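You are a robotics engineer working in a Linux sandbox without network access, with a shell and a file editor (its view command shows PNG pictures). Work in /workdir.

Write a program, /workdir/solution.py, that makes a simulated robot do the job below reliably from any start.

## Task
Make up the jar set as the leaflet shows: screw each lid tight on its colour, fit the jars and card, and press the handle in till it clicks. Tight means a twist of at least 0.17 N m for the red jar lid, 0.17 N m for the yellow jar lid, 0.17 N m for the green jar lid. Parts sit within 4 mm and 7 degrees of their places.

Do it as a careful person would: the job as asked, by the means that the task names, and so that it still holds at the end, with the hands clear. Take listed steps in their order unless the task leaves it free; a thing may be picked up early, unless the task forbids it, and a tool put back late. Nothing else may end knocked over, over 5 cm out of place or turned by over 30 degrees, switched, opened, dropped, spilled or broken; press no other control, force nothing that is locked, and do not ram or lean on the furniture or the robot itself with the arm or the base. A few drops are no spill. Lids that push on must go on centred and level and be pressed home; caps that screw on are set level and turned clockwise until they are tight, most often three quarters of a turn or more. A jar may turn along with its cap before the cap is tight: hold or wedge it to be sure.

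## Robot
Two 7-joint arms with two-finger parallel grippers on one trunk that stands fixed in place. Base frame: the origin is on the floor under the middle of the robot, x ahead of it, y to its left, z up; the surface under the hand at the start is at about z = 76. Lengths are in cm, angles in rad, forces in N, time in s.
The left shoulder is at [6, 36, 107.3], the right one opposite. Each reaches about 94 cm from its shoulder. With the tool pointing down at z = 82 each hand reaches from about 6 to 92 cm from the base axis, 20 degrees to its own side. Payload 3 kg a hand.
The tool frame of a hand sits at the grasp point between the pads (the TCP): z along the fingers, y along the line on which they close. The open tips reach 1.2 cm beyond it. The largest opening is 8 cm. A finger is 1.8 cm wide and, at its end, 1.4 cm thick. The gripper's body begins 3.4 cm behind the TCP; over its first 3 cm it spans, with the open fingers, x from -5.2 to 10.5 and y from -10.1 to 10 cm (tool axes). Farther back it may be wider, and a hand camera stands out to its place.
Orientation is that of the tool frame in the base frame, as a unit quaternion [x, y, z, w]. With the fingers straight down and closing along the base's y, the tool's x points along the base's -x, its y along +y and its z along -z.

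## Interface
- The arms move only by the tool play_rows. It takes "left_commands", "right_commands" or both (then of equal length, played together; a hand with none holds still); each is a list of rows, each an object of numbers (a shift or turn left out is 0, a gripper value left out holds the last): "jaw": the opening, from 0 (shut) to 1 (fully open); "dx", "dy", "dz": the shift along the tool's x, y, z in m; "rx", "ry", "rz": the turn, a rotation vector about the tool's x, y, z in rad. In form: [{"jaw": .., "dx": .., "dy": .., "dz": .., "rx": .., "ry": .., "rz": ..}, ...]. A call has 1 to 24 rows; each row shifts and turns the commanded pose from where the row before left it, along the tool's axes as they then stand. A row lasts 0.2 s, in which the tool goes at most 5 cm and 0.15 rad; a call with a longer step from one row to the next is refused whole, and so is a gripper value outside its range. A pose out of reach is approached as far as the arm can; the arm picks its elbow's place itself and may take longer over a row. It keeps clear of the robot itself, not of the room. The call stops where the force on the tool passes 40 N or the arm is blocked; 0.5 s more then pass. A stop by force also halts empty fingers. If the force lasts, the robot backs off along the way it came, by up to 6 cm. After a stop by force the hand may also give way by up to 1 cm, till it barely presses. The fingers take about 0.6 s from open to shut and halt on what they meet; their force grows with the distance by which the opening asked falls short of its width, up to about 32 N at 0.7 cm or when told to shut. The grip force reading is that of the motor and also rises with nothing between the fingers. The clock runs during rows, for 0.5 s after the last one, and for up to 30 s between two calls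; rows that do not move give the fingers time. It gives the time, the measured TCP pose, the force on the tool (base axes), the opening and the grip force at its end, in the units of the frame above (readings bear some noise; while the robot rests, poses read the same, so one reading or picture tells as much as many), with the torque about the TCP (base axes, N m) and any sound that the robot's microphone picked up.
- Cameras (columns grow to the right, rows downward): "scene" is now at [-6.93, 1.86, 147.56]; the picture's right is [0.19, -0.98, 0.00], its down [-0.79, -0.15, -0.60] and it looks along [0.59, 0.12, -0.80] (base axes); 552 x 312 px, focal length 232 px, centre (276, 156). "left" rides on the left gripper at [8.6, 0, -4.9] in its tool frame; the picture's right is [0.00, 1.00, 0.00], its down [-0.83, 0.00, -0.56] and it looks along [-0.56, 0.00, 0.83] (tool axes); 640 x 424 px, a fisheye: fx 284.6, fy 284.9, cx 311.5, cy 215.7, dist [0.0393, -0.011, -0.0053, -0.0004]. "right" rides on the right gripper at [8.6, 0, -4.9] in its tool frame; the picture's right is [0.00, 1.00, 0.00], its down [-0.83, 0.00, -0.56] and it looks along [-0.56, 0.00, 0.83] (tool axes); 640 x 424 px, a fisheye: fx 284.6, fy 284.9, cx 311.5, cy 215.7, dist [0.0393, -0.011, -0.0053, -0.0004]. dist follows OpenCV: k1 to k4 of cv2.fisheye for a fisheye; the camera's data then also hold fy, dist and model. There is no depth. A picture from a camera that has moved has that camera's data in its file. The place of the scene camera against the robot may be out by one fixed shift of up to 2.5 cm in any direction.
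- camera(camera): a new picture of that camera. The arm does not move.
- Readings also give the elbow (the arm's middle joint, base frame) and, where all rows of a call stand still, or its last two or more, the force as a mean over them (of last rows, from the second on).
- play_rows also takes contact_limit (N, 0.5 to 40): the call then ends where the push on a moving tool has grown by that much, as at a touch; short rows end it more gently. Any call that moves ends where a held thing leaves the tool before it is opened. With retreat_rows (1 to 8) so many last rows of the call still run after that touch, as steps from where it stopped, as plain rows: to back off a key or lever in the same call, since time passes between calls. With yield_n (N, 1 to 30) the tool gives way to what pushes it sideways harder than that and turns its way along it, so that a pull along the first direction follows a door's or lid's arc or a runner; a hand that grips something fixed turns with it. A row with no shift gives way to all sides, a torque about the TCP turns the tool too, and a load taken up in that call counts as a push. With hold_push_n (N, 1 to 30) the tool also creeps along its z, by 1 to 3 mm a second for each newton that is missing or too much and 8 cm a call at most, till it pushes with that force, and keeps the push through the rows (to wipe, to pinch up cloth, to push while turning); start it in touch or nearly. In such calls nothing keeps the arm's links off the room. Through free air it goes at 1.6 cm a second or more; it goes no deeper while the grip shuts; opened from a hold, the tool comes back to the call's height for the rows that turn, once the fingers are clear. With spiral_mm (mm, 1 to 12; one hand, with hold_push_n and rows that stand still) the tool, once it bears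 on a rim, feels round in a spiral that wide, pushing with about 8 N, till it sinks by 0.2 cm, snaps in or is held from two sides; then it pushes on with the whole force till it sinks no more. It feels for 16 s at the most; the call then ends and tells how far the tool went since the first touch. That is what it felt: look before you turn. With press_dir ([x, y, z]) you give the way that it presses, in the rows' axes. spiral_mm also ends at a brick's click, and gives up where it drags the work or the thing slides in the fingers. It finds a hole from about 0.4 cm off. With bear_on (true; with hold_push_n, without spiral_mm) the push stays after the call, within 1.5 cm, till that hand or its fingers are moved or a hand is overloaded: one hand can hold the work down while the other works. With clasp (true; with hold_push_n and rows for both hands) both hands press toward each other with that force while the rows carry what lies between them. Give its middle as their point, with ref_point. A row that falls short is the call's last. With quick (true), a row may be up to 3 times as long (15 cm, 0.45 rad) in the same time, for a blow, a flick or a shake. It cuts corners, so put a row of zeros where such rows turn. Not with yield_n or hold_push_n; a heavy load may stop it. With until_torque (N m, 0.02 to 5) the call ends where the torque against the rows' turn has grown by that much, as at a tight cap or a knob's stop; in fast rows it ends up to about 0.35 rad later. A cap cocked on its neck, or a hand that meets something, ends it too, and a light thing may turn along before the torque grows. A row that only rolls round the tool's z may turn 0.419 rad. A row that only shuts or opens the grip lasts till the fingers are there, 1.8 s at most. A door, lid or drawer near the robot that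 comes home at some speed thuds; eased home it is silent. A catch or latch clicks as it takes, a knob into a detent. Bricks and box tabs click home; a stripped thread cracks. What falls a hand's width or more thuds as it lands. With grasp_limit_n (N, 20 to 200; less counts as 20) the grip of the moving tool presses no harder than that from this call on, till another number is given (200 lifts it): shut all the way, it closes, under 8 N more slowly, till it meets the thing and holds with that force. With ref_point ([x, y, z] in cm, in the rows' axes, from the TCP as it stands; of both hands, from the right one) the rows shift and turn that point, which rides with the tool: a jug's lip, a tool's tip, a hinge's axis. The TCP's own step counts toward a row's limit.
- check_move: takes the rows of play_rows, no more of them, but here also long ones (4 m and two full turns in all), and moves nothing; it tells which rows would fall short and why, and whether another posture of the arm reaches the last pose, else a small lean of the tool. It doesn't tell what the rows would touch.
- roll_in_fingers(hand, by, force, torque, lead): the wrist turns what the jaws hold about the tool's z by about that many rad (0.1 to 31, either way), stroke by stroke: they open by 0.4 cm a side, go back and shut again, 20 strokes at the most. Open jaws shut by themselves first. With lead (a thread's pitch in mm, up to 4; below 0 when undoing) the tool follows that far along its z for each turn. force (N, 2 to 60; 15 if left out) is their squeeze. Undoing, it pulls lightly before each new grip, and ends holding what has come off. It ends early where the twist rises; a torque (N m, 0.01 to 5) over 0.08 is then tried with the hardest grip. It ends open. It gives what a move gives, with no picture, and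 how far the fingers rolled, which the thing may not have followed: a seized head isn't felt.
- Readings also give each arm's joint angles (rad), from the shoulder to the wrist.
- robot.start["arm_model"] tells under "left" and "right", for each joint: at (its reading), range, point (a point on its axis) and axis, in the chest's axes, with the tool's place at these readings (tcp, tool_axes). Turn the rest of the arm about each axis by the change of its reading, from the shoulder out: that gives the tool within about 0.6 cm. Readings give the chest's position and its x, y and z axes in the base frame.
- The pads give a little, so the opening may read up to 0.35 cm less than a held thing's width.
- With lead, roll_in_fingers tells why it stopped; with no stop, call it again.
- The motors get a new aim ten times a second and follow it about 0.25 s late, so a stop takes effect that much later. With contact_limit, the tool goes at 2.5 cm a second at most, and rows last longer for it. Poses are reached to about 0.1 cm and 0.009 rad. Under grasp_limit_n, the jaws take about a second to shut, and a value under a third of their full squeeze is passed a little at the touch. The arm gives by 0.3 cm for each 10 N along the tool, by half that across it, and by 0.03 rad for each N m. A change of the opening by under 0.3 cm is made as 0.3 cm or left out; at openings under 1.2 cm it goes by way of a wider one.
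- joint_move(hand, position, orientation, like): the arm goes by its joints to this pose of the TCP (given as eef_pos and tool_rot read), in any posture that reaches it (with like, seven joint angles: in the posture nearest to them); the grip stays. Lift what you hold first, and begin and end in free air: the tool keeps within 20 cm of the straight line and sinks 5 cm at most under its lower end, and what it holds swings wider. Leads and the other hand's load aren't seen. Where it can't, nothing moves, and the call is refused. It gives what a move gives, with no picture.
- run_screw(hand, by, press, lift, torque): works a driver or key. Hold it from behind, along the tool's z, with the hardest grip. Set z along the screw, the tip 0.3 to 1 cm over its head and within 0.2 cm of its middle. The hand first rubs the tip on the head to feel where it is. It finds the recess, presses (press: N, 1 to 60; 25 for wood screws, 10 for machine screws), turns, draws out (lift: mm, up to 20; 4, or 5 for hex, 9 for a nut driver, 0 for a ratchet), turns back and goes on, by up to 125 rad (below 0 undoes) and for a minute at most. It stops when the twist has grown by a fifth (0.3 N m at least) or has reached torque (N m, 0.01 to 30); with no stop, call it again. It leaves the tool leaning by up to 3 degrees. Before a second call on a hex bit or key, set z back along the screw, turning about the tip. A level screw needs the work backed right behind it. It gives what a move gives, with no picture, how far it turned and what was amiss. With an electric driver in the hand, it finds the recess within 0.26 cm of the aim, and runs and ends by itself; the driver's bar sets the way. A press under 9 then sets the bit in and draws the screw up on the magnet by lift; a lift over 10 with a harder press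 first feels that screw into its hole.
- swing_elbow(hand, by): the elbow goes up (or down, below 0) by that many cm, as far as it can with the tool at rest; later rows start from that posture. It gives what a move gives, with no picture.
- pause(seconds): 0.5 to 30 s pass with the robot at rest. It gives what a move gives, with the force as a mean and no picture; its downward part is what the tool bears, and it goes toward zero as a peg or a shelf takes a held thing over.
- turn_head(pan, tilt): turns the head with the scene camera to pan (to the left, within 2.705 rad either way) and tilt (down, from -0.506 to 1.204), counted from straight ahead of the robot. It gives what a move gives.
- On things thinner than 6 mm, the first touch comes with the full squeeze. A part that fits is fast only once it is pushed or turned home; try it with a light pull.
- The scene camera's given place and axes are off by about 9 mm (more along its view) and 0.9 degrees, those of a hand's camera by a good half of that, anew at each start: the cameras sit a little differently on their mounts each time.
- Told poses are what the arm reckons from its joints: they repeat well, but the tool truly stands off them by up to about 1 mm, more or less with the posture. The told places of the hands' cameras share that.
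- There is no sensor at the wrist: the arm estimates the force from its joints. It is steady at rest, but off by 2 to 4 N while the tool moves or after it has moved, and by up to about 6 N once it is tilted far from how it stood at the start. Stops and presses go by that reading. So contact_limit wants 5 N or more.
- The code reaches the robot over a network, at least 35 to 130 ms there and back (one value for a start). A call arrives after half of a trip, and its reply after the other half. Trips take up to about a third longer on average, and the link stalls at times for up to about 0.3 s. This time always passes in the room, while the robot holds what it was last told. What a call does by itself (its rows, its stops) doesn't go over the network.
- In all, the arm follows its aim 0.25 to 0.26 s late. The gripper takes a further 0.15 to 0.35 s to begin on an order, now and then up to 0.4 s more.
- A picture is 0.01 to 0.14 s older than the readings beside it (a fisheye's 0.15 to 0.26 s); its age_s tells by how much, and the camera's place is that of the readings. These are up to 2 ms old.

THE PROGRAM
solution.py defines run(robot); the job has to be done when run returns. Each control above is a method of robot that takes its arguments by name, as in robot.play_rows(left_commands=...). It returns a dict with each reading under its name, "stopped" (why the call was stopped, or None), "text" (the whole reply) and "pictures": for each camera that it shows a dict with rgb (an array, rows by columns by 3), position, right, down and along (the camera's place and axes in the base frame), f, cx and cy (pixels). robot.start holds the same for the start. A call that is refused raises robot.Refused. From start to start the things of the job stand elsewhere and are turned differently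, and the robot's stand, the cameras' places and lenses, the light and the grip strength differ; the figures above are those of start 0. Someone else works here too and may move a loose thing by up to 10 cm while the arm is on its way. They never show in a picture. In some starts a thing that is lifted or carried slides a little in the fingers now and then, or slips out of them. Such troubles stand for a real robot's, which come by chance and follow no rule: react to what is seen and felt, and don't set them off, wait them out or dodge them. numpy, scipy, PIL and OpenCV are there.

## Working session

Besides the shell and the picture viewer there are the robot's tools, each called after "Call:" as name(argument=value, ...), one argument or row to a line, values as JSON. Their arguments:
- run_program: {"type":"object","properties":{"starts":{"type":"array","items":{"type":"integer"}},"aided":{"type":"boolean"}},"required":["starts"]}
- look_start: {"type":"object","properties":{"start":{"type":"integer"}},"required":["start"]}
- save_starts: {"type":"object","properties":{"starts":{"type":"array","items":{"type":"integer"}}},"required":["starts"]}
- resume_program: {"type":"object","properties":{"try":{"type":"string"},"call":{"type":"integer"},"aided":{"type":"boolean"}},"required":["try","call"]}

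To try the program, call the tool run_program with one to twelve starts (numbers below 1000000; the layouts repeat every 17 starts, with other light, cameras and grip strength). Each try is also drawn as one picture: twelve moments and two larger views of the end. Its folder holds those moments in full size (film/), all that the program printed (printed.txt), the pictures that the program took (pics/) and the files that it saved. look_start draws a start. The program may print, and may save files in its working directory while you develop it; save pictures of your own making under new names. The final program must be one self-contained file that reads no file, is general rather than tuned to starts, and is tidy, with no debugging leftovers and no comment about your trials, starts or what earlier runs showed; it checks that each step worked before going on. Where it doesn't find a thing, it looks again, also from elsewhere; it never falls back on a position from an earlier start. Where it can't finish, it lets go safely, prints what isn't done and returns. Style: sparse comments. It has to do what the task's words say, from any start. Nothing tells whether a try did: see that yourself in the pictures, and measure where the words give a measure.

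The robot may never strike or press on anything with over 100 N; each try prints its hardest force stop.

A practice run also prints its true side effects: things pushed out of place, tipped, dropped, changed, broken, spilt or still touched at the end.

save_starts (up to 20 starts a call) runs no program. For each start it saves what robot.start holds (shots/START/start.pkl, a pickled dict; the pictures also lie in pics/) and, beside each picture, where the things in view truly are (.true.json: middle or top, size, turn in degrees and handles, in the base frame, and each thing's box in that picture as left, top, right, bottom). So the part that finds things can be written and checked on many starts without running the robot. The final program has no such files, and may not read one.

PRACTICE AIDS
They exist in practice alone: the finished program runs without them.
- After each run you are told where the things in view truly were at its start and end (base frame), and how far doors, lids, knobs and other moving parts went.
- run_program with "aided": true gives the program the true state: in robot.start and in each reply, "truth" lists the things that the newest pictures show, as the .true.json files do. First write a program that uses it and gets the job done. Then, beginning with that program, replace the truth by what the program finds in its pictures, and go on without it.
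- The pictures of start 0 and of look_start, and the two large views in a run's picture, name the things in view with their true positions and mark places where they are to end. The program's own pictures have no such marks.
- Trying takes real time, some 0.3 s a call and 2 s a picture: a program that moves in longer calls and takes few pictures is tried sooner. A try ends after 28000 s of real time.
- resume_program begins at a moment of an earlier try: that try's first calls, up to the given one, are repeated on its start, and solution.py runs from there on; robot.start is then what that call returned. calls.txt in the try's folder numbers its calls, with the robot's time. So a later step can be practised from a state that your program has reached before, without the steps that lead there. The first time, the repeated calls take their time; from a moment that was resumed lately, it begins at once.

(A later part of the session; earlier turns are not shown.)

Call:
run_program(
  starts=[9000,9001,9002,9003,9004,9005,9006,9007,9008,9009,9010,9011],
)

```text
start 9000: the program ran to its end; ended at 782 s after 506 calls; force stops 0; side effects: none; picture: runs/067_start9000/film.png
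truly, at the start (base frame, cm): wooden jar carrier middle [56.2, 13.9, 78.4], turned 90.0 degrees; red sweet jar middle [52.8, 40.8, 80.5], turned -45.0 degrees; yellow sweet jar middle [38.6, 22.8, 80.1], turned -117.0 degrees; green sweet jar middle [43.2, 35.3, 80.5], turned -37.0 degrees; whale card middle [65.0, -15.0, 79.7], turned -90.0 degrees; red jar lid middle [55.6, -15.0, 77.7], turned 26.0 degrees; yellow jar lid middle [41.7, 12.3, 77.7], turned 132.0 degrees; green jar lid middle [47.2, -1.4, 77.7], turned -167.0 degrees; carrying handle middle [56.5, -26.5, 83.8], turned 0.0 degrees; handle holder middle [56.5, -26.5, 77.9], turned 0.0 degrees; slotted block middle [65.0, -15.0, 77.7], turned -90.0 degrees; gift with a red bow middle [81.0, 35.7, 85.9], turned -89.0 degrees; beige work board middle [55.5, 6.0, 76.4], turned -90.0 degrees; maroon gift middle [81.1, 35.9, 79.2], turned -90.0 degrees
truly, at the end (base frame, cm): wooden jar carrier middle [55.9, 17.5, 78.4], turned 61.0 degrees; red sweet jar middle [51.9, 12.1, 81.3], turned -119.0 degrees; yellow sweet jar middle [55.1, 17.9, 81.3], turned -124.0 degrees; green sweet jar middle [58.4, 23.7, 81.3], turned -120.0 degrees; whale card middle [59.0, 15.8, 80.0], turned 61.0 degrees; red jar lid middle [51.9, 12.1, 84.5], turned -86.0 degrees; yellow jar lid middle [55.1, 17.9, 84.5], turned 12.0 degrees; green jar lid middle [58.4, 23.7, 84.5], turned 111.0 degrees; carrying handle middle [55.1, 17.9, 84.1], turned 61.0 degrees; handle holder middle [56.6, -26.5, 77.9], turned 0.0 degrees
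truly, parts that move: upper blank right front tab turns from 90 (shut) to 0 (open) degrees: -0 at the start, -0 to -0 on the way, -0 at the end; lower blank right front tab turns from 90 (shut) to 0 (open) degrees: -0 at the start, -0 to -0 on the way, -0 at the end
green lid: the fingers closed to 0.0 cm
The set is made up.

start 9001: the program ran to its end; ended at 638 s after 460 calls; force stops 0; side effects: none; picture: runs/067_start9001/film.png
truly, at the start (base frame, cm): wooden jar carrier middle [73.0, 4.7, 78.4], turned -90.0 degrees; red sweet jar middle [69.9, 37.7, 80.5], turned 18.0 degrees; yellow sweet jar middle [75.5, 25.5, 80.5], turned 175.0 degrees; green sweet jar middle [63.5, 16.7, 80.5], turned -85.0 degrees; whale card middle [79.4, -16.3, 79.7], turned -90.0 degrees; red jar lid middle [56.7, -19.9, 77.7], turned 1.0 degrees; yellow jar lid middle [56.3, 4.3, 77.7], turned 113.0 degrees; green jar lid middle [62.5, -7.5, 77.7], turned 91.0 degrees; carrying handle middle [70.9, -27.8, 83.8], turned 0.0 degrees; handle holder middle [70.9, -27.8, 77.9], turned 0.0 degrees; slotted block middle [79.4, -16.3, 77.7], turned -90.0 degrees
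truly, at the end (base frame, cm): wooden jar carrier middle [71.1, 5.1, 78.4], turned -110.0 degrees; red sweet jar middle [74.3, 11.1, 81.3], turned -22.0 degrees; yellow sweet jar middle [72.1, 4.8, 81.3], turned 68.0 degrees; green sweet jar middle [69.8, -1.5, 81.3], turned -112.0 degrees; whale card middle [67.7, 6.3, 80.0], turned -110.0 degrees; red jar lid middle [74.3, 11.1, 84.5], turned -87.0 degrees; yellow jar lid middle [72.1, 4.8, 84.5], turned 30.0 degrees; green jar lid middle [69.8, -1.5, 84.5], turned 37.0 degrees; carrying handle middle [72.0, 4.8, 84.1], turned 70.0 degrees
truly, parts that move: upper blank right front tab turns from 90 (shut) to 0 (open) degrees: -0 at the start, -0 to -0 on the way, -0 at the end
The set is made up.

start 9002: the program ran to its end; ended at 705 s after 478 calls; force stops 0; side effects: none; picture: runs/067_start9002/film.png
truly, at the start (base frame, cm): wooden jar carrier middle [73.4, 6.2, 78.4], turned -91.0 degrees; red sweet jar middle [59.0, 13.0, 80.5], turned 8.0 degrees; yellow sweet jar middle [59.0, 39.2, 80.5], turned -65.0 degrees; green sweet jar middle [82.0, 39.1, 80.5], turned -157.0 degrees; whale card middle [79.6, -14.8, 79.7], turned -91.0 degrees; red jar lid middle [54.6, -1.6, 77.4], turned 18.0 degrees; yellow jar lid middle [64.6, -1.4, 77.7], turned 97.0 degrees; green jar lid middle [60.9, -12.9, 77.7], turned -125.0 degrees; carrying handle middle [71.0, -26.3, 83.8], turned -1.0 degrees; handle holder middle [71.0, -26.3, 77.9], turned -1.0 degrees; beige work board middle [70.3, 6.2, 76.4], turned -91.0 degrees; slotted block middle [79.6, -14.8, 77.7], turned -91.0 degrees
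truly, at the end (base frame, cm): wooden jar carrier middle [70.7, 6.4, 78.4], turned -93.0 degrees; red sweet jar middle [72.0, 13.0, 81.3], turned -8.0 degrees; yellow sweet jar middle [71.6, 6.4, 81.3], turned -95.0 degrees; green sweet jar middle [71.3, -0.2, 81.3], turned 85.0 degrees; whale card middle [67.2, 6.7, 80.0], turned -93.0 degrees; red jar lid middle [72.0, 13.0, 84.5], turned -82.0 degrees; yellow jar lid middle [71.6, 6.4, 84.5], turned -82.0 degrees; green jar lid middle [71.3, -0.2, 84.5], turned 158.0 degrees; carrying handle middle [71.6, 6.4, 84.1], turned 87.0 degrees
truly, parts that move: upper blank right front tab turns from 90 (shut) to 0 (open) degrees: -0 at the start, -0 to -0 on the way, -0 at the end; lower blank right front tab turns from 90 (shut) to 0 (open) degrees: -0 at the start, -0 to -0 on the way, -0 at the end
The set is made up.

start 9003: the program ran to its end; ended at 661 s after 460 calls; force stops 0; side effects: none; picture: runs/067_start9003/film.png
truly, at the start (base frame, cm): wooden jar carrier middle [61.4, 6.4, 78.4], turned -180.0 degrees; red sweet jar middle [68.6, 28.7, 80.5], turned -157.0 degrees; yellow sweet jar middle [44.6, 28.6, 80.3], turned 143.0 degrees; green sweet jar middle [52.9, 47.2, 80.5], turned 164.0 degrees; whale card middle [70.0, -10.0, 79.7], turned -90.0 degrees; red jar lid middle [47.6, -5.9, 77.7], turned -39.0 degrees; yellow jar lid middle [43.9, 3.9, 77.3], turned 13.0 degrees; green jar lid middle [60.5, -12.5, 77.7], turned 35.0 degrees; carrying handle middle [61.5, -21.5, 83.8], turned 0.0 degrees; handle holder middle [61.5, -21.5, 77.9], turned 0.0 degrees; beige work board middle [60.5, 11.0, 76.4], turned -90.0 degrees; slotted block middle [70.0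, -10.0, 77.7], turned -90.0 degrees; gift with a red bow middle [86.0, 40.7, 85.9], turned -89.0 degrees
truly, at the end (base frame, cm): wooden jar carrier middle [61.3, 6.3, 78.4], turned 176.0 degrees; red sweet jar middle [67.9, 4.9, 81.3], turned 173.0 degrees; yellow sweet jar middle [61.2, 5.4, 81.3], turned 82.0 degrees; green sweet jar middle [54.6, 5.9, 81.3], turned 174.0 degrees; whale card middle [61.6, 9.9, 80.0], turned 176.0 degrees; red jar lid middle [67.9, 4.9, 84.5], turned -98.0 degrees; yellow jar lid middle [61.2, 5.4, 84.5], turned -53.0 degrees; green jar lid middle [54.6, 5.9, 84.5], turned 108.0 degrees; carrying handle middle [61.3, 5.4, 84.1], turned -4.0 degrees
The set is made up.

start 9004: the program ran to its end; ended at 694 s after 479 calls; force stops 0; side effects: none; picture: runs/067_start9004/film.png
truly, at the start (base frame, cm): wooden jar carrier middle [66.0, 20.5, 78.4], turned 66.0 degrees; red sweet jar middle [63.3, 37.7, 80.5], turned -166.0 degrees; yellow sweet jar middle [64.6, 47.9, 80.5], turned 6.0 degrees; green sweet jar middle [47.5, 25.4, 80.5], turned 165.0 degrees; whale card middle [70.0, -10.0, 79.7], turned -90.0 degrees; red jar lid middle [62.2, -1.9, 77.7], turned -32.0 degrees; yellow jar lid middle [52.9, 1.9, 77.7], turned 161.0 degrees; green jar lid middle [44.6, -8.6, 77.4], turned 14.0 degrees; carrying handle middle [61.5, -21.5, 83.8], turned 0.0 degrees; gift with a red bow middle [86.0, 40.7, 85.9], turned -89.0 degrees; handle holder middle [61.5, -21.5, 77.9], turned 0.0 degrees; beige work board middle [60.5, 11.0, 76.4], turned -90.0 degrees; maroon gift middle [86.1, 40.9, 79.2], turned -91.0 degrees; slotted block middle [70.0, -10.0, 77.7], turned -90.0 degrees;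 leaflet middle [86.9, 3.9, 89.3], turned -91.0 degrees
truly, at the end (base frame, cm): wooden jar carrier middle [62.7, 16.8, 78.4], turned 52.0 degrees; red sweet jar middle [57.9, 12.2, 81.3], turned 140.0 degrees; yellow sweet jar middle [61.9, 17.4, 81.3], turned -40.0 degrees; green sweet jar middle [66.0, 22.5, 81.3], turned 139.0 degrees; whale card middle [65.5, 14.5, 80.0], turned 52.0 degrees; red jar lid middle [57.9, 12.2, 84.5], turned -141.0 degrees; yellow jar lid middle [61.9, 17.4, 84.5], turned 69.0 degrees; green jar lid middle [66.0, 22.5, 84.5], turned -17.0 degrees; carrying handle middle [62.0, 17.4, 84.1], turned 51.0 degrees
truly, parts that move: upper blank right front tab turns from 90 (shut) to 0 (open) degrees: -0 at the start, -0 to -0 on the way, -0 at the end
The set is made up.

start 9005: the program ran to its end; ended at 681 s after 462 calls; force stops 0; side effects: none; picture: runs/067_start9005/film.png
truly, at the start (base frame, cm): wooden jar carrier middle [57.8, 3.4, 78.4], turned -90.0 degrees; red sweet jar middle [45.4, 37.8, 80.5], turned -172.0 degrees; yellow sweet jar middle [59.7, 22.3, 80.5], turned 63.0 degrees; green sweet jar middle [42.0, 30.3, 80.5], turned 81.0 degrees; whale card middle [64.2, -17.6, 79.7], turned -90.0 degrees; red jar lid middle [52.1, -21.4, 77.7], turned -160.0 degrees; yellow jar lid middle [41.6, -12.5, 77.7], turned 92.0 degrees; green jar lid middle [46.3, -1.9, 77.7], turned 96.0 degrees; carrying handle middle [55.7, -29.1, 83.8], turned 0.0 degrees; handle holder middle [55.7, -29.1, 77.9], turned 0.0 degrees; slotted block middle [64.2, -17.6, 77.7], turned -90.0 degrees; beige work board middle [54.7, 3.4, 76.4], turned -90.0 degrees; leaflet middle [82.3, 2.9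, 89.3], turned -87.0 degrees; gift with a red bow middle [81.0, 35.7, 85.9], turned -89.0 degrees
truly, at the end (base frame, cm): wooden jar carrier middle [58.0, 3.6, 78.4], turned -97.0 degrees; red sweet jar middle [59.7, 10.0, 81.3], turned 172.0 degrees; yellow sweet jar middle [58.9, 3.5, 81.3], turned 82.0 degrees; green sweet jar middle [58.1, -3.1, 81.3], turned 80.0 degrees; whale card middle [54.4, 4.1, 80.0], turned -97.0 degrees; red jar lid middle [59.7, 10.0, 84.5], turned 155.0 degrees; yellow jar lid middle [58.9, 3.5, 84.5], turned 23.0 degrees; green jar lid middle [58.1, -3.1, 84.5], turned -13.0 degrees; carrying handle middle [58.9, 3.4, 84.1], turned 83.0 degrees; handle holder middle [55.7, -29.1, 77.9], turned 0.0 degrees
The set is made up.

start 9006: the program ran to its end; ended at 703 s after 476 calls; force stops 0; side effects: none; picture: runs/067_start9006/film.png
truly, at the start (base frame, cm): wooden jar carrier middle [63.6, 6.0, 78.4], turned -90.0 degrees; red sweet jar middle [72.2, 22.8, 80.5], turned 105.0 degrees; yellow sweet jar middle [52.4, 4.4, 80.5], turned 157.0 degrees; green sweet jar middle [44.1, 25.7, 80.2], turned -77.0 degrees; whale card middle [70.0, -15.0, 79.7], turned -90.0 degrees; red jar lid middle [44.1, 0.0, 77.3], turned -133.0 degrees; yellow jar lid middle [47.5, 13.7, 77.7], turned 39.0 degrees; green jar lid middle [49.0, -8.1, 77.7], turned 7.0 degrees; carrying handle middle [61.5, -26.5, 83.8], turned 0.0 degrees; handle holder middle [61.5, -26.5, 77.9], turned 0.0 degrees; beige work board middle [60.5, 6.0, 76.4], turned -90.0 degrees; slotted block middle [70.0, -15.0, 77.7], turned -90.0 degrees; gift with a red bow middle [86.0, 35.7, 85.9], turned -89.0 degrees; leaflet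 middle [87.5, 1.0, 89.3], turned -90.0 degrees
truly, at the end (base frame, cm): wooden jar carrier middle [63.6, 5.9, 78.4], turned -106.0 degrees; red sweet jar middle [66.4, 12.0, 81.3], turned 71.0 degrees; yellow sweet jar middle [64.6, 5.7, 81.3], turned 161.0 degrees; green sweet jar middle [62.7, -0.7, 81.3], turned -108.0 degrees; whale card middle [60.2, 7.0, 80.0], turned -106.0 degrees; red jar lid middle [66.4, 12.0, 84.5], turned 123.0 degrees; yellow jar lid middle [64.6, 5.7, 84.5], turned -66.0 degrees; green jar lid middle [62.7, -0.7, 84.5], turned -62.0 degrees; carrying handle middle [64.5, 5.7, 84.1], turned 74.0 degrees; handle holder middle [61.5, -26.6, 77.9], turned 0.0 degrees
The set is made up.

start 9007: the program ran to its end; ended at 757 s after 514 calls; force stops 0; side effects: none; picture: runs/067_start9007/film.png
truly, at the start (base frame, cm): wooden jar carrier middle [45.7, 18.9, 78.4], turned 89.0 degrees; red sweet jar middle [63.9, 32.6, 80.5], turned 160.0 degrees; yellow sweet jar middle [66.6, 22.4, 80.5], turned 116.0 degrees; green sweet jar middle [67.8, 48.8, 80.5], turned -69.0 degrees; whale card middle [70.0, -5.0, 79.7], turned -90.0 degrees; red jar lid middle [59.6, 11.7, 77.7], turned 18.0 degrees; yellow jar lid middle [56.5, 4.2, 77.7], turned -80.0 degrees; green jar lid middle [53.0, -6.0, 77.7], turned -118.0 degrees; carrying handle middle [61.5, -16.5, 83.8], turned 0.0 degrees; handle holder middle [61.5, -16.5, 77.9], turned 0.0 degrees; slotted block middle [70.0, -5.0, 77.7], turned -90.0 degrees; beige work board middle [60.5, 16.0, 76.4], turned -90.0 degrees; gift with a red bow middle [86.0, 45.7, 85.9], turned -89.0 degrees
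truly, at the end (base frame, cm): wooden jar carrier middle [54.9, 38.9, 78.4], turned 82.0 degrees; red sweet jar middle [53.1, 32.5, 81.3], turned 169.0 degrees; yellow sweet jar middle [54.0, 39.0, 81.3], turned -12.0 degrees; green sweet jar middle [54.8, 45.5, 81.3], turned 170.0 degrees; whale card middle [58.4, 38.4, 80.0], turned 82.0 degrees; red jar lid middle [53.0, 32.5, 84.5], turned -44.0 degrees; yellow jar lid middle [54.0, 39.0, 84.5], turned -143.0 degrees; green jar lid middle [54.8, 45.5, 84.5], turned -165.0 degrees; carrying handle middle [54.0, 39.0, 84.1], turned 82.0 degrees
truly, parts that move: upper blank right front tab turns from 90 (shut) to 0 (open) degrees: -0 at the start, -0 to -0 on the way, -0 at the end
yellow jar: the yellow jar is not where it was seen
The set is made up.

start 9008: the program ran to its end; ended at 724 s after 491 calls; force stops 0; side effects: none; picture: runs/067_start9008/film.png
truly, at the start (base frame, cm): wooden jar carrier middle [60.8, 14.6, 78.4], turned 24.0 degrees; red sweet jar middle [47.0, 42.1, 80.5], turned -132.0 degrees; yellow sweet jar middle [55.6, 31.9, 80.5], turned 39.0 degrees; green sweet jar middle [65.9, 52.0, 80.5], turned -179.0 degrees; whale card middle [70.4, -4.8, 79.7], turned -90.0 degrees; red jar lid middle [53.4, -7.3, 77.7], turned -90.0 degrees; yellow jar lid middle [61.4, -3.8, 77.7], turned -90.0 degrees; green jar lid middle [45.1, -1.8, 77.4], turned 122.0 degrees; carrying handle middle [61.9, -16.3, 83.8], turned 0.0 degrees; handle holder middle [61.9, -16.3, 77.9], turned 0.0 degrees; beige work board middle [60.9, 16.2, 76.4], turned -90.0 degrees; slotted block middle [70.4, -4.8, 77.7], turned -90.0 degrees; leaflet middle [87.1, 13.3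, 89.3], turned -91.0 degrees; gift with a red bow middle [86.0, 45.7, 85.9], turned -89.0 degrees
truly, at the end (base frame, cm): wooden jar carrier middle [60.8, 13.7, 78.4], turned 14.0 degrees; red sweet jar middle [54.2, 13.1, 81.3], turned -170.0 degrees; yellow sweet jar middle [60.6, 14.6, 81.3], turned 12.0 degrees; green sweet jar middle [67.0, 16.3, 81.3], turned -168.0 degrees; whale card middle [61.7, 10.2, 80.0], turned 14.0 degrees; red jar lid middle [54.2, 13.1, 84.5], turned 152.0 degrees; yellow jar lid middle [60.6, 14.6, 84.5], turned -159.0 degrees; green jar lid middle [67.0, 16.3, 84.5], turned 69.0 degrees; carrying handle middle [60.6, 14.6, 84.1], turned 14.0 degrees
truly, parts that move: upper blank right front tab turns from 90 (shut) to 0 (open) degrees: -0 at the start, -0 to -0 on the way, -0 at the end; lower blank right front tab turns from 90 (shut) to 0 (open) degrees: -0 at the start, -0 to -0 on the way, -0 at the end; upper blank right wall turns from 90 (shut) to 0 (open) degrees: 0 at the start, 0 to 0 on the way, 0 at the end
green jar: it slipped from the fingers
The set is made up.

start 9009: the program ran to its end; ended at 735 s after 498 calls; force stops 0; side effects: none; picture: runs/067_start9009/film.png
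truly, at the start (base frame, cm): wooden jar carrier middle [66.9, 8.0, 78.4], turned -175.0 degrees; red sweet jar middle [55.2, 46.0, 80.5], turned -81.0 degrees; yellow sweet jar middle [74.1, 45.6, 80.5], turned 55.0 degrees; green sweet jar middle [66.6, 49.1, 80.5], turned -180.0 degrees; whale card middle [75.2, -8.7, 79.7], turned -90.0 degrees; red jar lid middle [49.4, 2.4, 77.3], turned 71.0 degrees; yellow jar lid middle [58.6, 18.1, 77.7], turned -123.0 degrees; green jar lid middle [54.1, -5.6, 77.7], turned -64.0 degrees; carrying handle middle [66.7, -20.2, 83.8], turned 0.0 degrees; handle holder middle [66.7, -20.2, 77.9], turned 0.0 degrees; slotted block middle [75.2, -8.7, 77.7], turned -90.0 degrees; beige work board middle [65.7, 12.3, 76.4], turned -90.0 degrees
truly, at the end (base frame, cm): wooden jar carrier middle [63.9, 7.8, 78.4], turned -165.0 degrees; red sweet jar middle [70.5, 8.5, 81.3], turned -167.0 degrees; yellow sweet jar middle [64.1, 6.9, 81.3], turned 110.0 degrees; green sweet jar middle [57.7, 5.1, 81.3], turned -167.0 degrees; whale card middle [63.0, 11.2, 80.0], turned -165.0 degrees; red jar lid middle [70.5, 8.5, 84.5], turned 47.0 degrees; yellow jar lid middle [64.1, 6.9, 84.5], turned -71.0 degrees; green jar lid middle [57.7, 5.1, 84.5], turned -116.0 degrees; carrying handle middle [64.1, 6.9, 84.1], turned 15.0 degrees
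truly, parts that move: upper blank right front tab turns from 90 (shut) to 0 (open) degrees: -0 at the start, -0 to -0 on the way, -0 at the end; lower blank right front tab turns from 90 (shut) to 0 (open) degrees: -0 at the start, -0 to -0 on the way, -0 at the end; upper blank front wall turns from 90 (shut) to 0 (open) degrees: 0 at the start, 0 to 0 on the way, 0 at the end
yellow lid: the fingers closed to 0.0 cm
The set is made up.

start 9010: the program ran to its end; ended at 660 s after 454 calls; force stops 0; side effects: none; picture: runs/067_start9010/film.png
truly, at the start (base frame, cm): wooden jar carrier middle [53.3, 7.9, 78.4], turned -90.0 degrees; red sweet jar middle [52.3, 28.0, 80.5], turned -107.0 degrees; yellow sweet jar middle [42.7, 1.1, 80.5], turned 119.0 degrees; green sweet jar middle [36.5, 39.6, 80.5], turned -97.0 degrees; whale card middle [59.8, -13.1, 79.7], turned -90.0 degrees; red jar lid middle [52.0, -12.6, 77.7], turned 91.0 degrees; yellow jar lid middle [41.6, 9.5, 77.7], turned 118.0 degrees; green jar lid middle [34.5, -5.5, 77.4], turned 179.0 degrees; carrying handle middle [51.3, -24.6, 83.8], turned 0.0 degrees; gift with a red bow middle [76.0, 35.7, 85.9], turned -89.0 degrees; handle holder middle [51.3, -24.6, 77.9], turned 0.0 degrees; slotted block middle [59.8, -13.1, 77.7], turned -90.0 degrees; beige work board middle [50.3, 7.9, 76.4], turned -90.0 degrees; maroon gift middle [76.1, 35.9, 79.2], turned -91.0 degrees; leaflet middle [76.5, -0.9, 89.3], turned -89.0 degrees
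truly, at the end (base frame, cm): wooden jar carrier middle [53.1, 8.0, 78.4], turned -98.0 degrees; red sweet jar middle [54.9, 14.5, 81.3], turned -99.0 degrees; yellow sweet jar middle [54.1, 7.9, 81.3], turned 80.0 degrees; green sweet jar middle [53.2, 1.4, 81.3], turned 170.0 degrees; whale card middle [49.7, 8.6, 80.0], turned -98.0 degrees; red jar lid middle [54.9, 14.5, 84.5], turned 86.0 degrees; yellow jar lid middle [54.1, 7.9, 84.5], turned 15.0 degrees; green jar lid middle [53.2, 1.4, 84.5], turned 173.0 degrees; carrying handle middle [54.1, 7.9, 84.1], turned 83.0 degrees; handle holder middle [51.3, -24.6, 77.9], turned 0.0 degrees
The set is made up.

start 9011: the program ran to its end; ended at 675 s after 465 calls; force stops 0; side effects: none; picture: runs/067_start9011/film.png
truly, at the start (base frame, cm): wooden jar carrier middle [67.8, 21.8, 78.4], turned -179.0 degrees; red sweet jar middle [80.7, 44.9, 80.5], turned 110.0 degrees; yellow sweet jar middle [72.0, 4.4, 80.5], turned 155.0 degrees; green sweet jar middle [82.1, 34.8, 80.5], turned -31.0 degrees; whale card middle [80.0, -10.0, 79.7], turned -90.0 degrees; red jar lid middle [55.1, -13.2, 77.5], turned 148.0 degrees; yellow jar lid middle [58.2, -1.1, 77.7], turned -179.0 degrees; green jar lid middle [54.5, 10.2, 77.4], turned -57.0 degrees; carrying handle middle [71.5, -21.5, 83.8], turned 0.0 degrees; handle holder middle [71.5, -21.5, 77.9], turned 0.0 degrees; beige work board middle [70.5, 11.0, 76.4], turned -90.0 degrees; slotted block middle [80.0, -10.0, 77.7], turned -90.0 degrees
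truly, at the end (base frame, cm): wooden jar carrier middle [67.3, 9.4, 78.4], turned -137.0 degrees; red sweet jar middle [72.7, 13.2, 81.3], turned 133.0 degrees; yellow sweet jar middle [68.0, 8.7, 81.3], turned -132.0 degrees; green sweet jar middle [63.2, 4.1, 81.3], turned 41.0 degrees; whale card middle [65.0, 11.8, 80.0], turned -137.0 degrees; red jar lid middle [72.7, 13.2, 84.5], turned 172.0 degrees; yellow jar lid middle [68.0, 8.7, 84.5], turned 163.0 degrees; green jar lid middle [63.2, 4.1, 84.5], turned -78.0 degrees; carrying handle middle [68.0, 8.7, 84.1], turned 43.0 degrees
truly, parts that move: upper blank right front tab turns from 90 (shut) to 0 (open) degrees: -0 at the start, -0 to -0 on the way, -0 at the end; upper blank right wall turns from 90 (shut) to 0 (open) degrees: 0 at the start, 0 to 0 on the way, 0 at the end
The set is made up.
```

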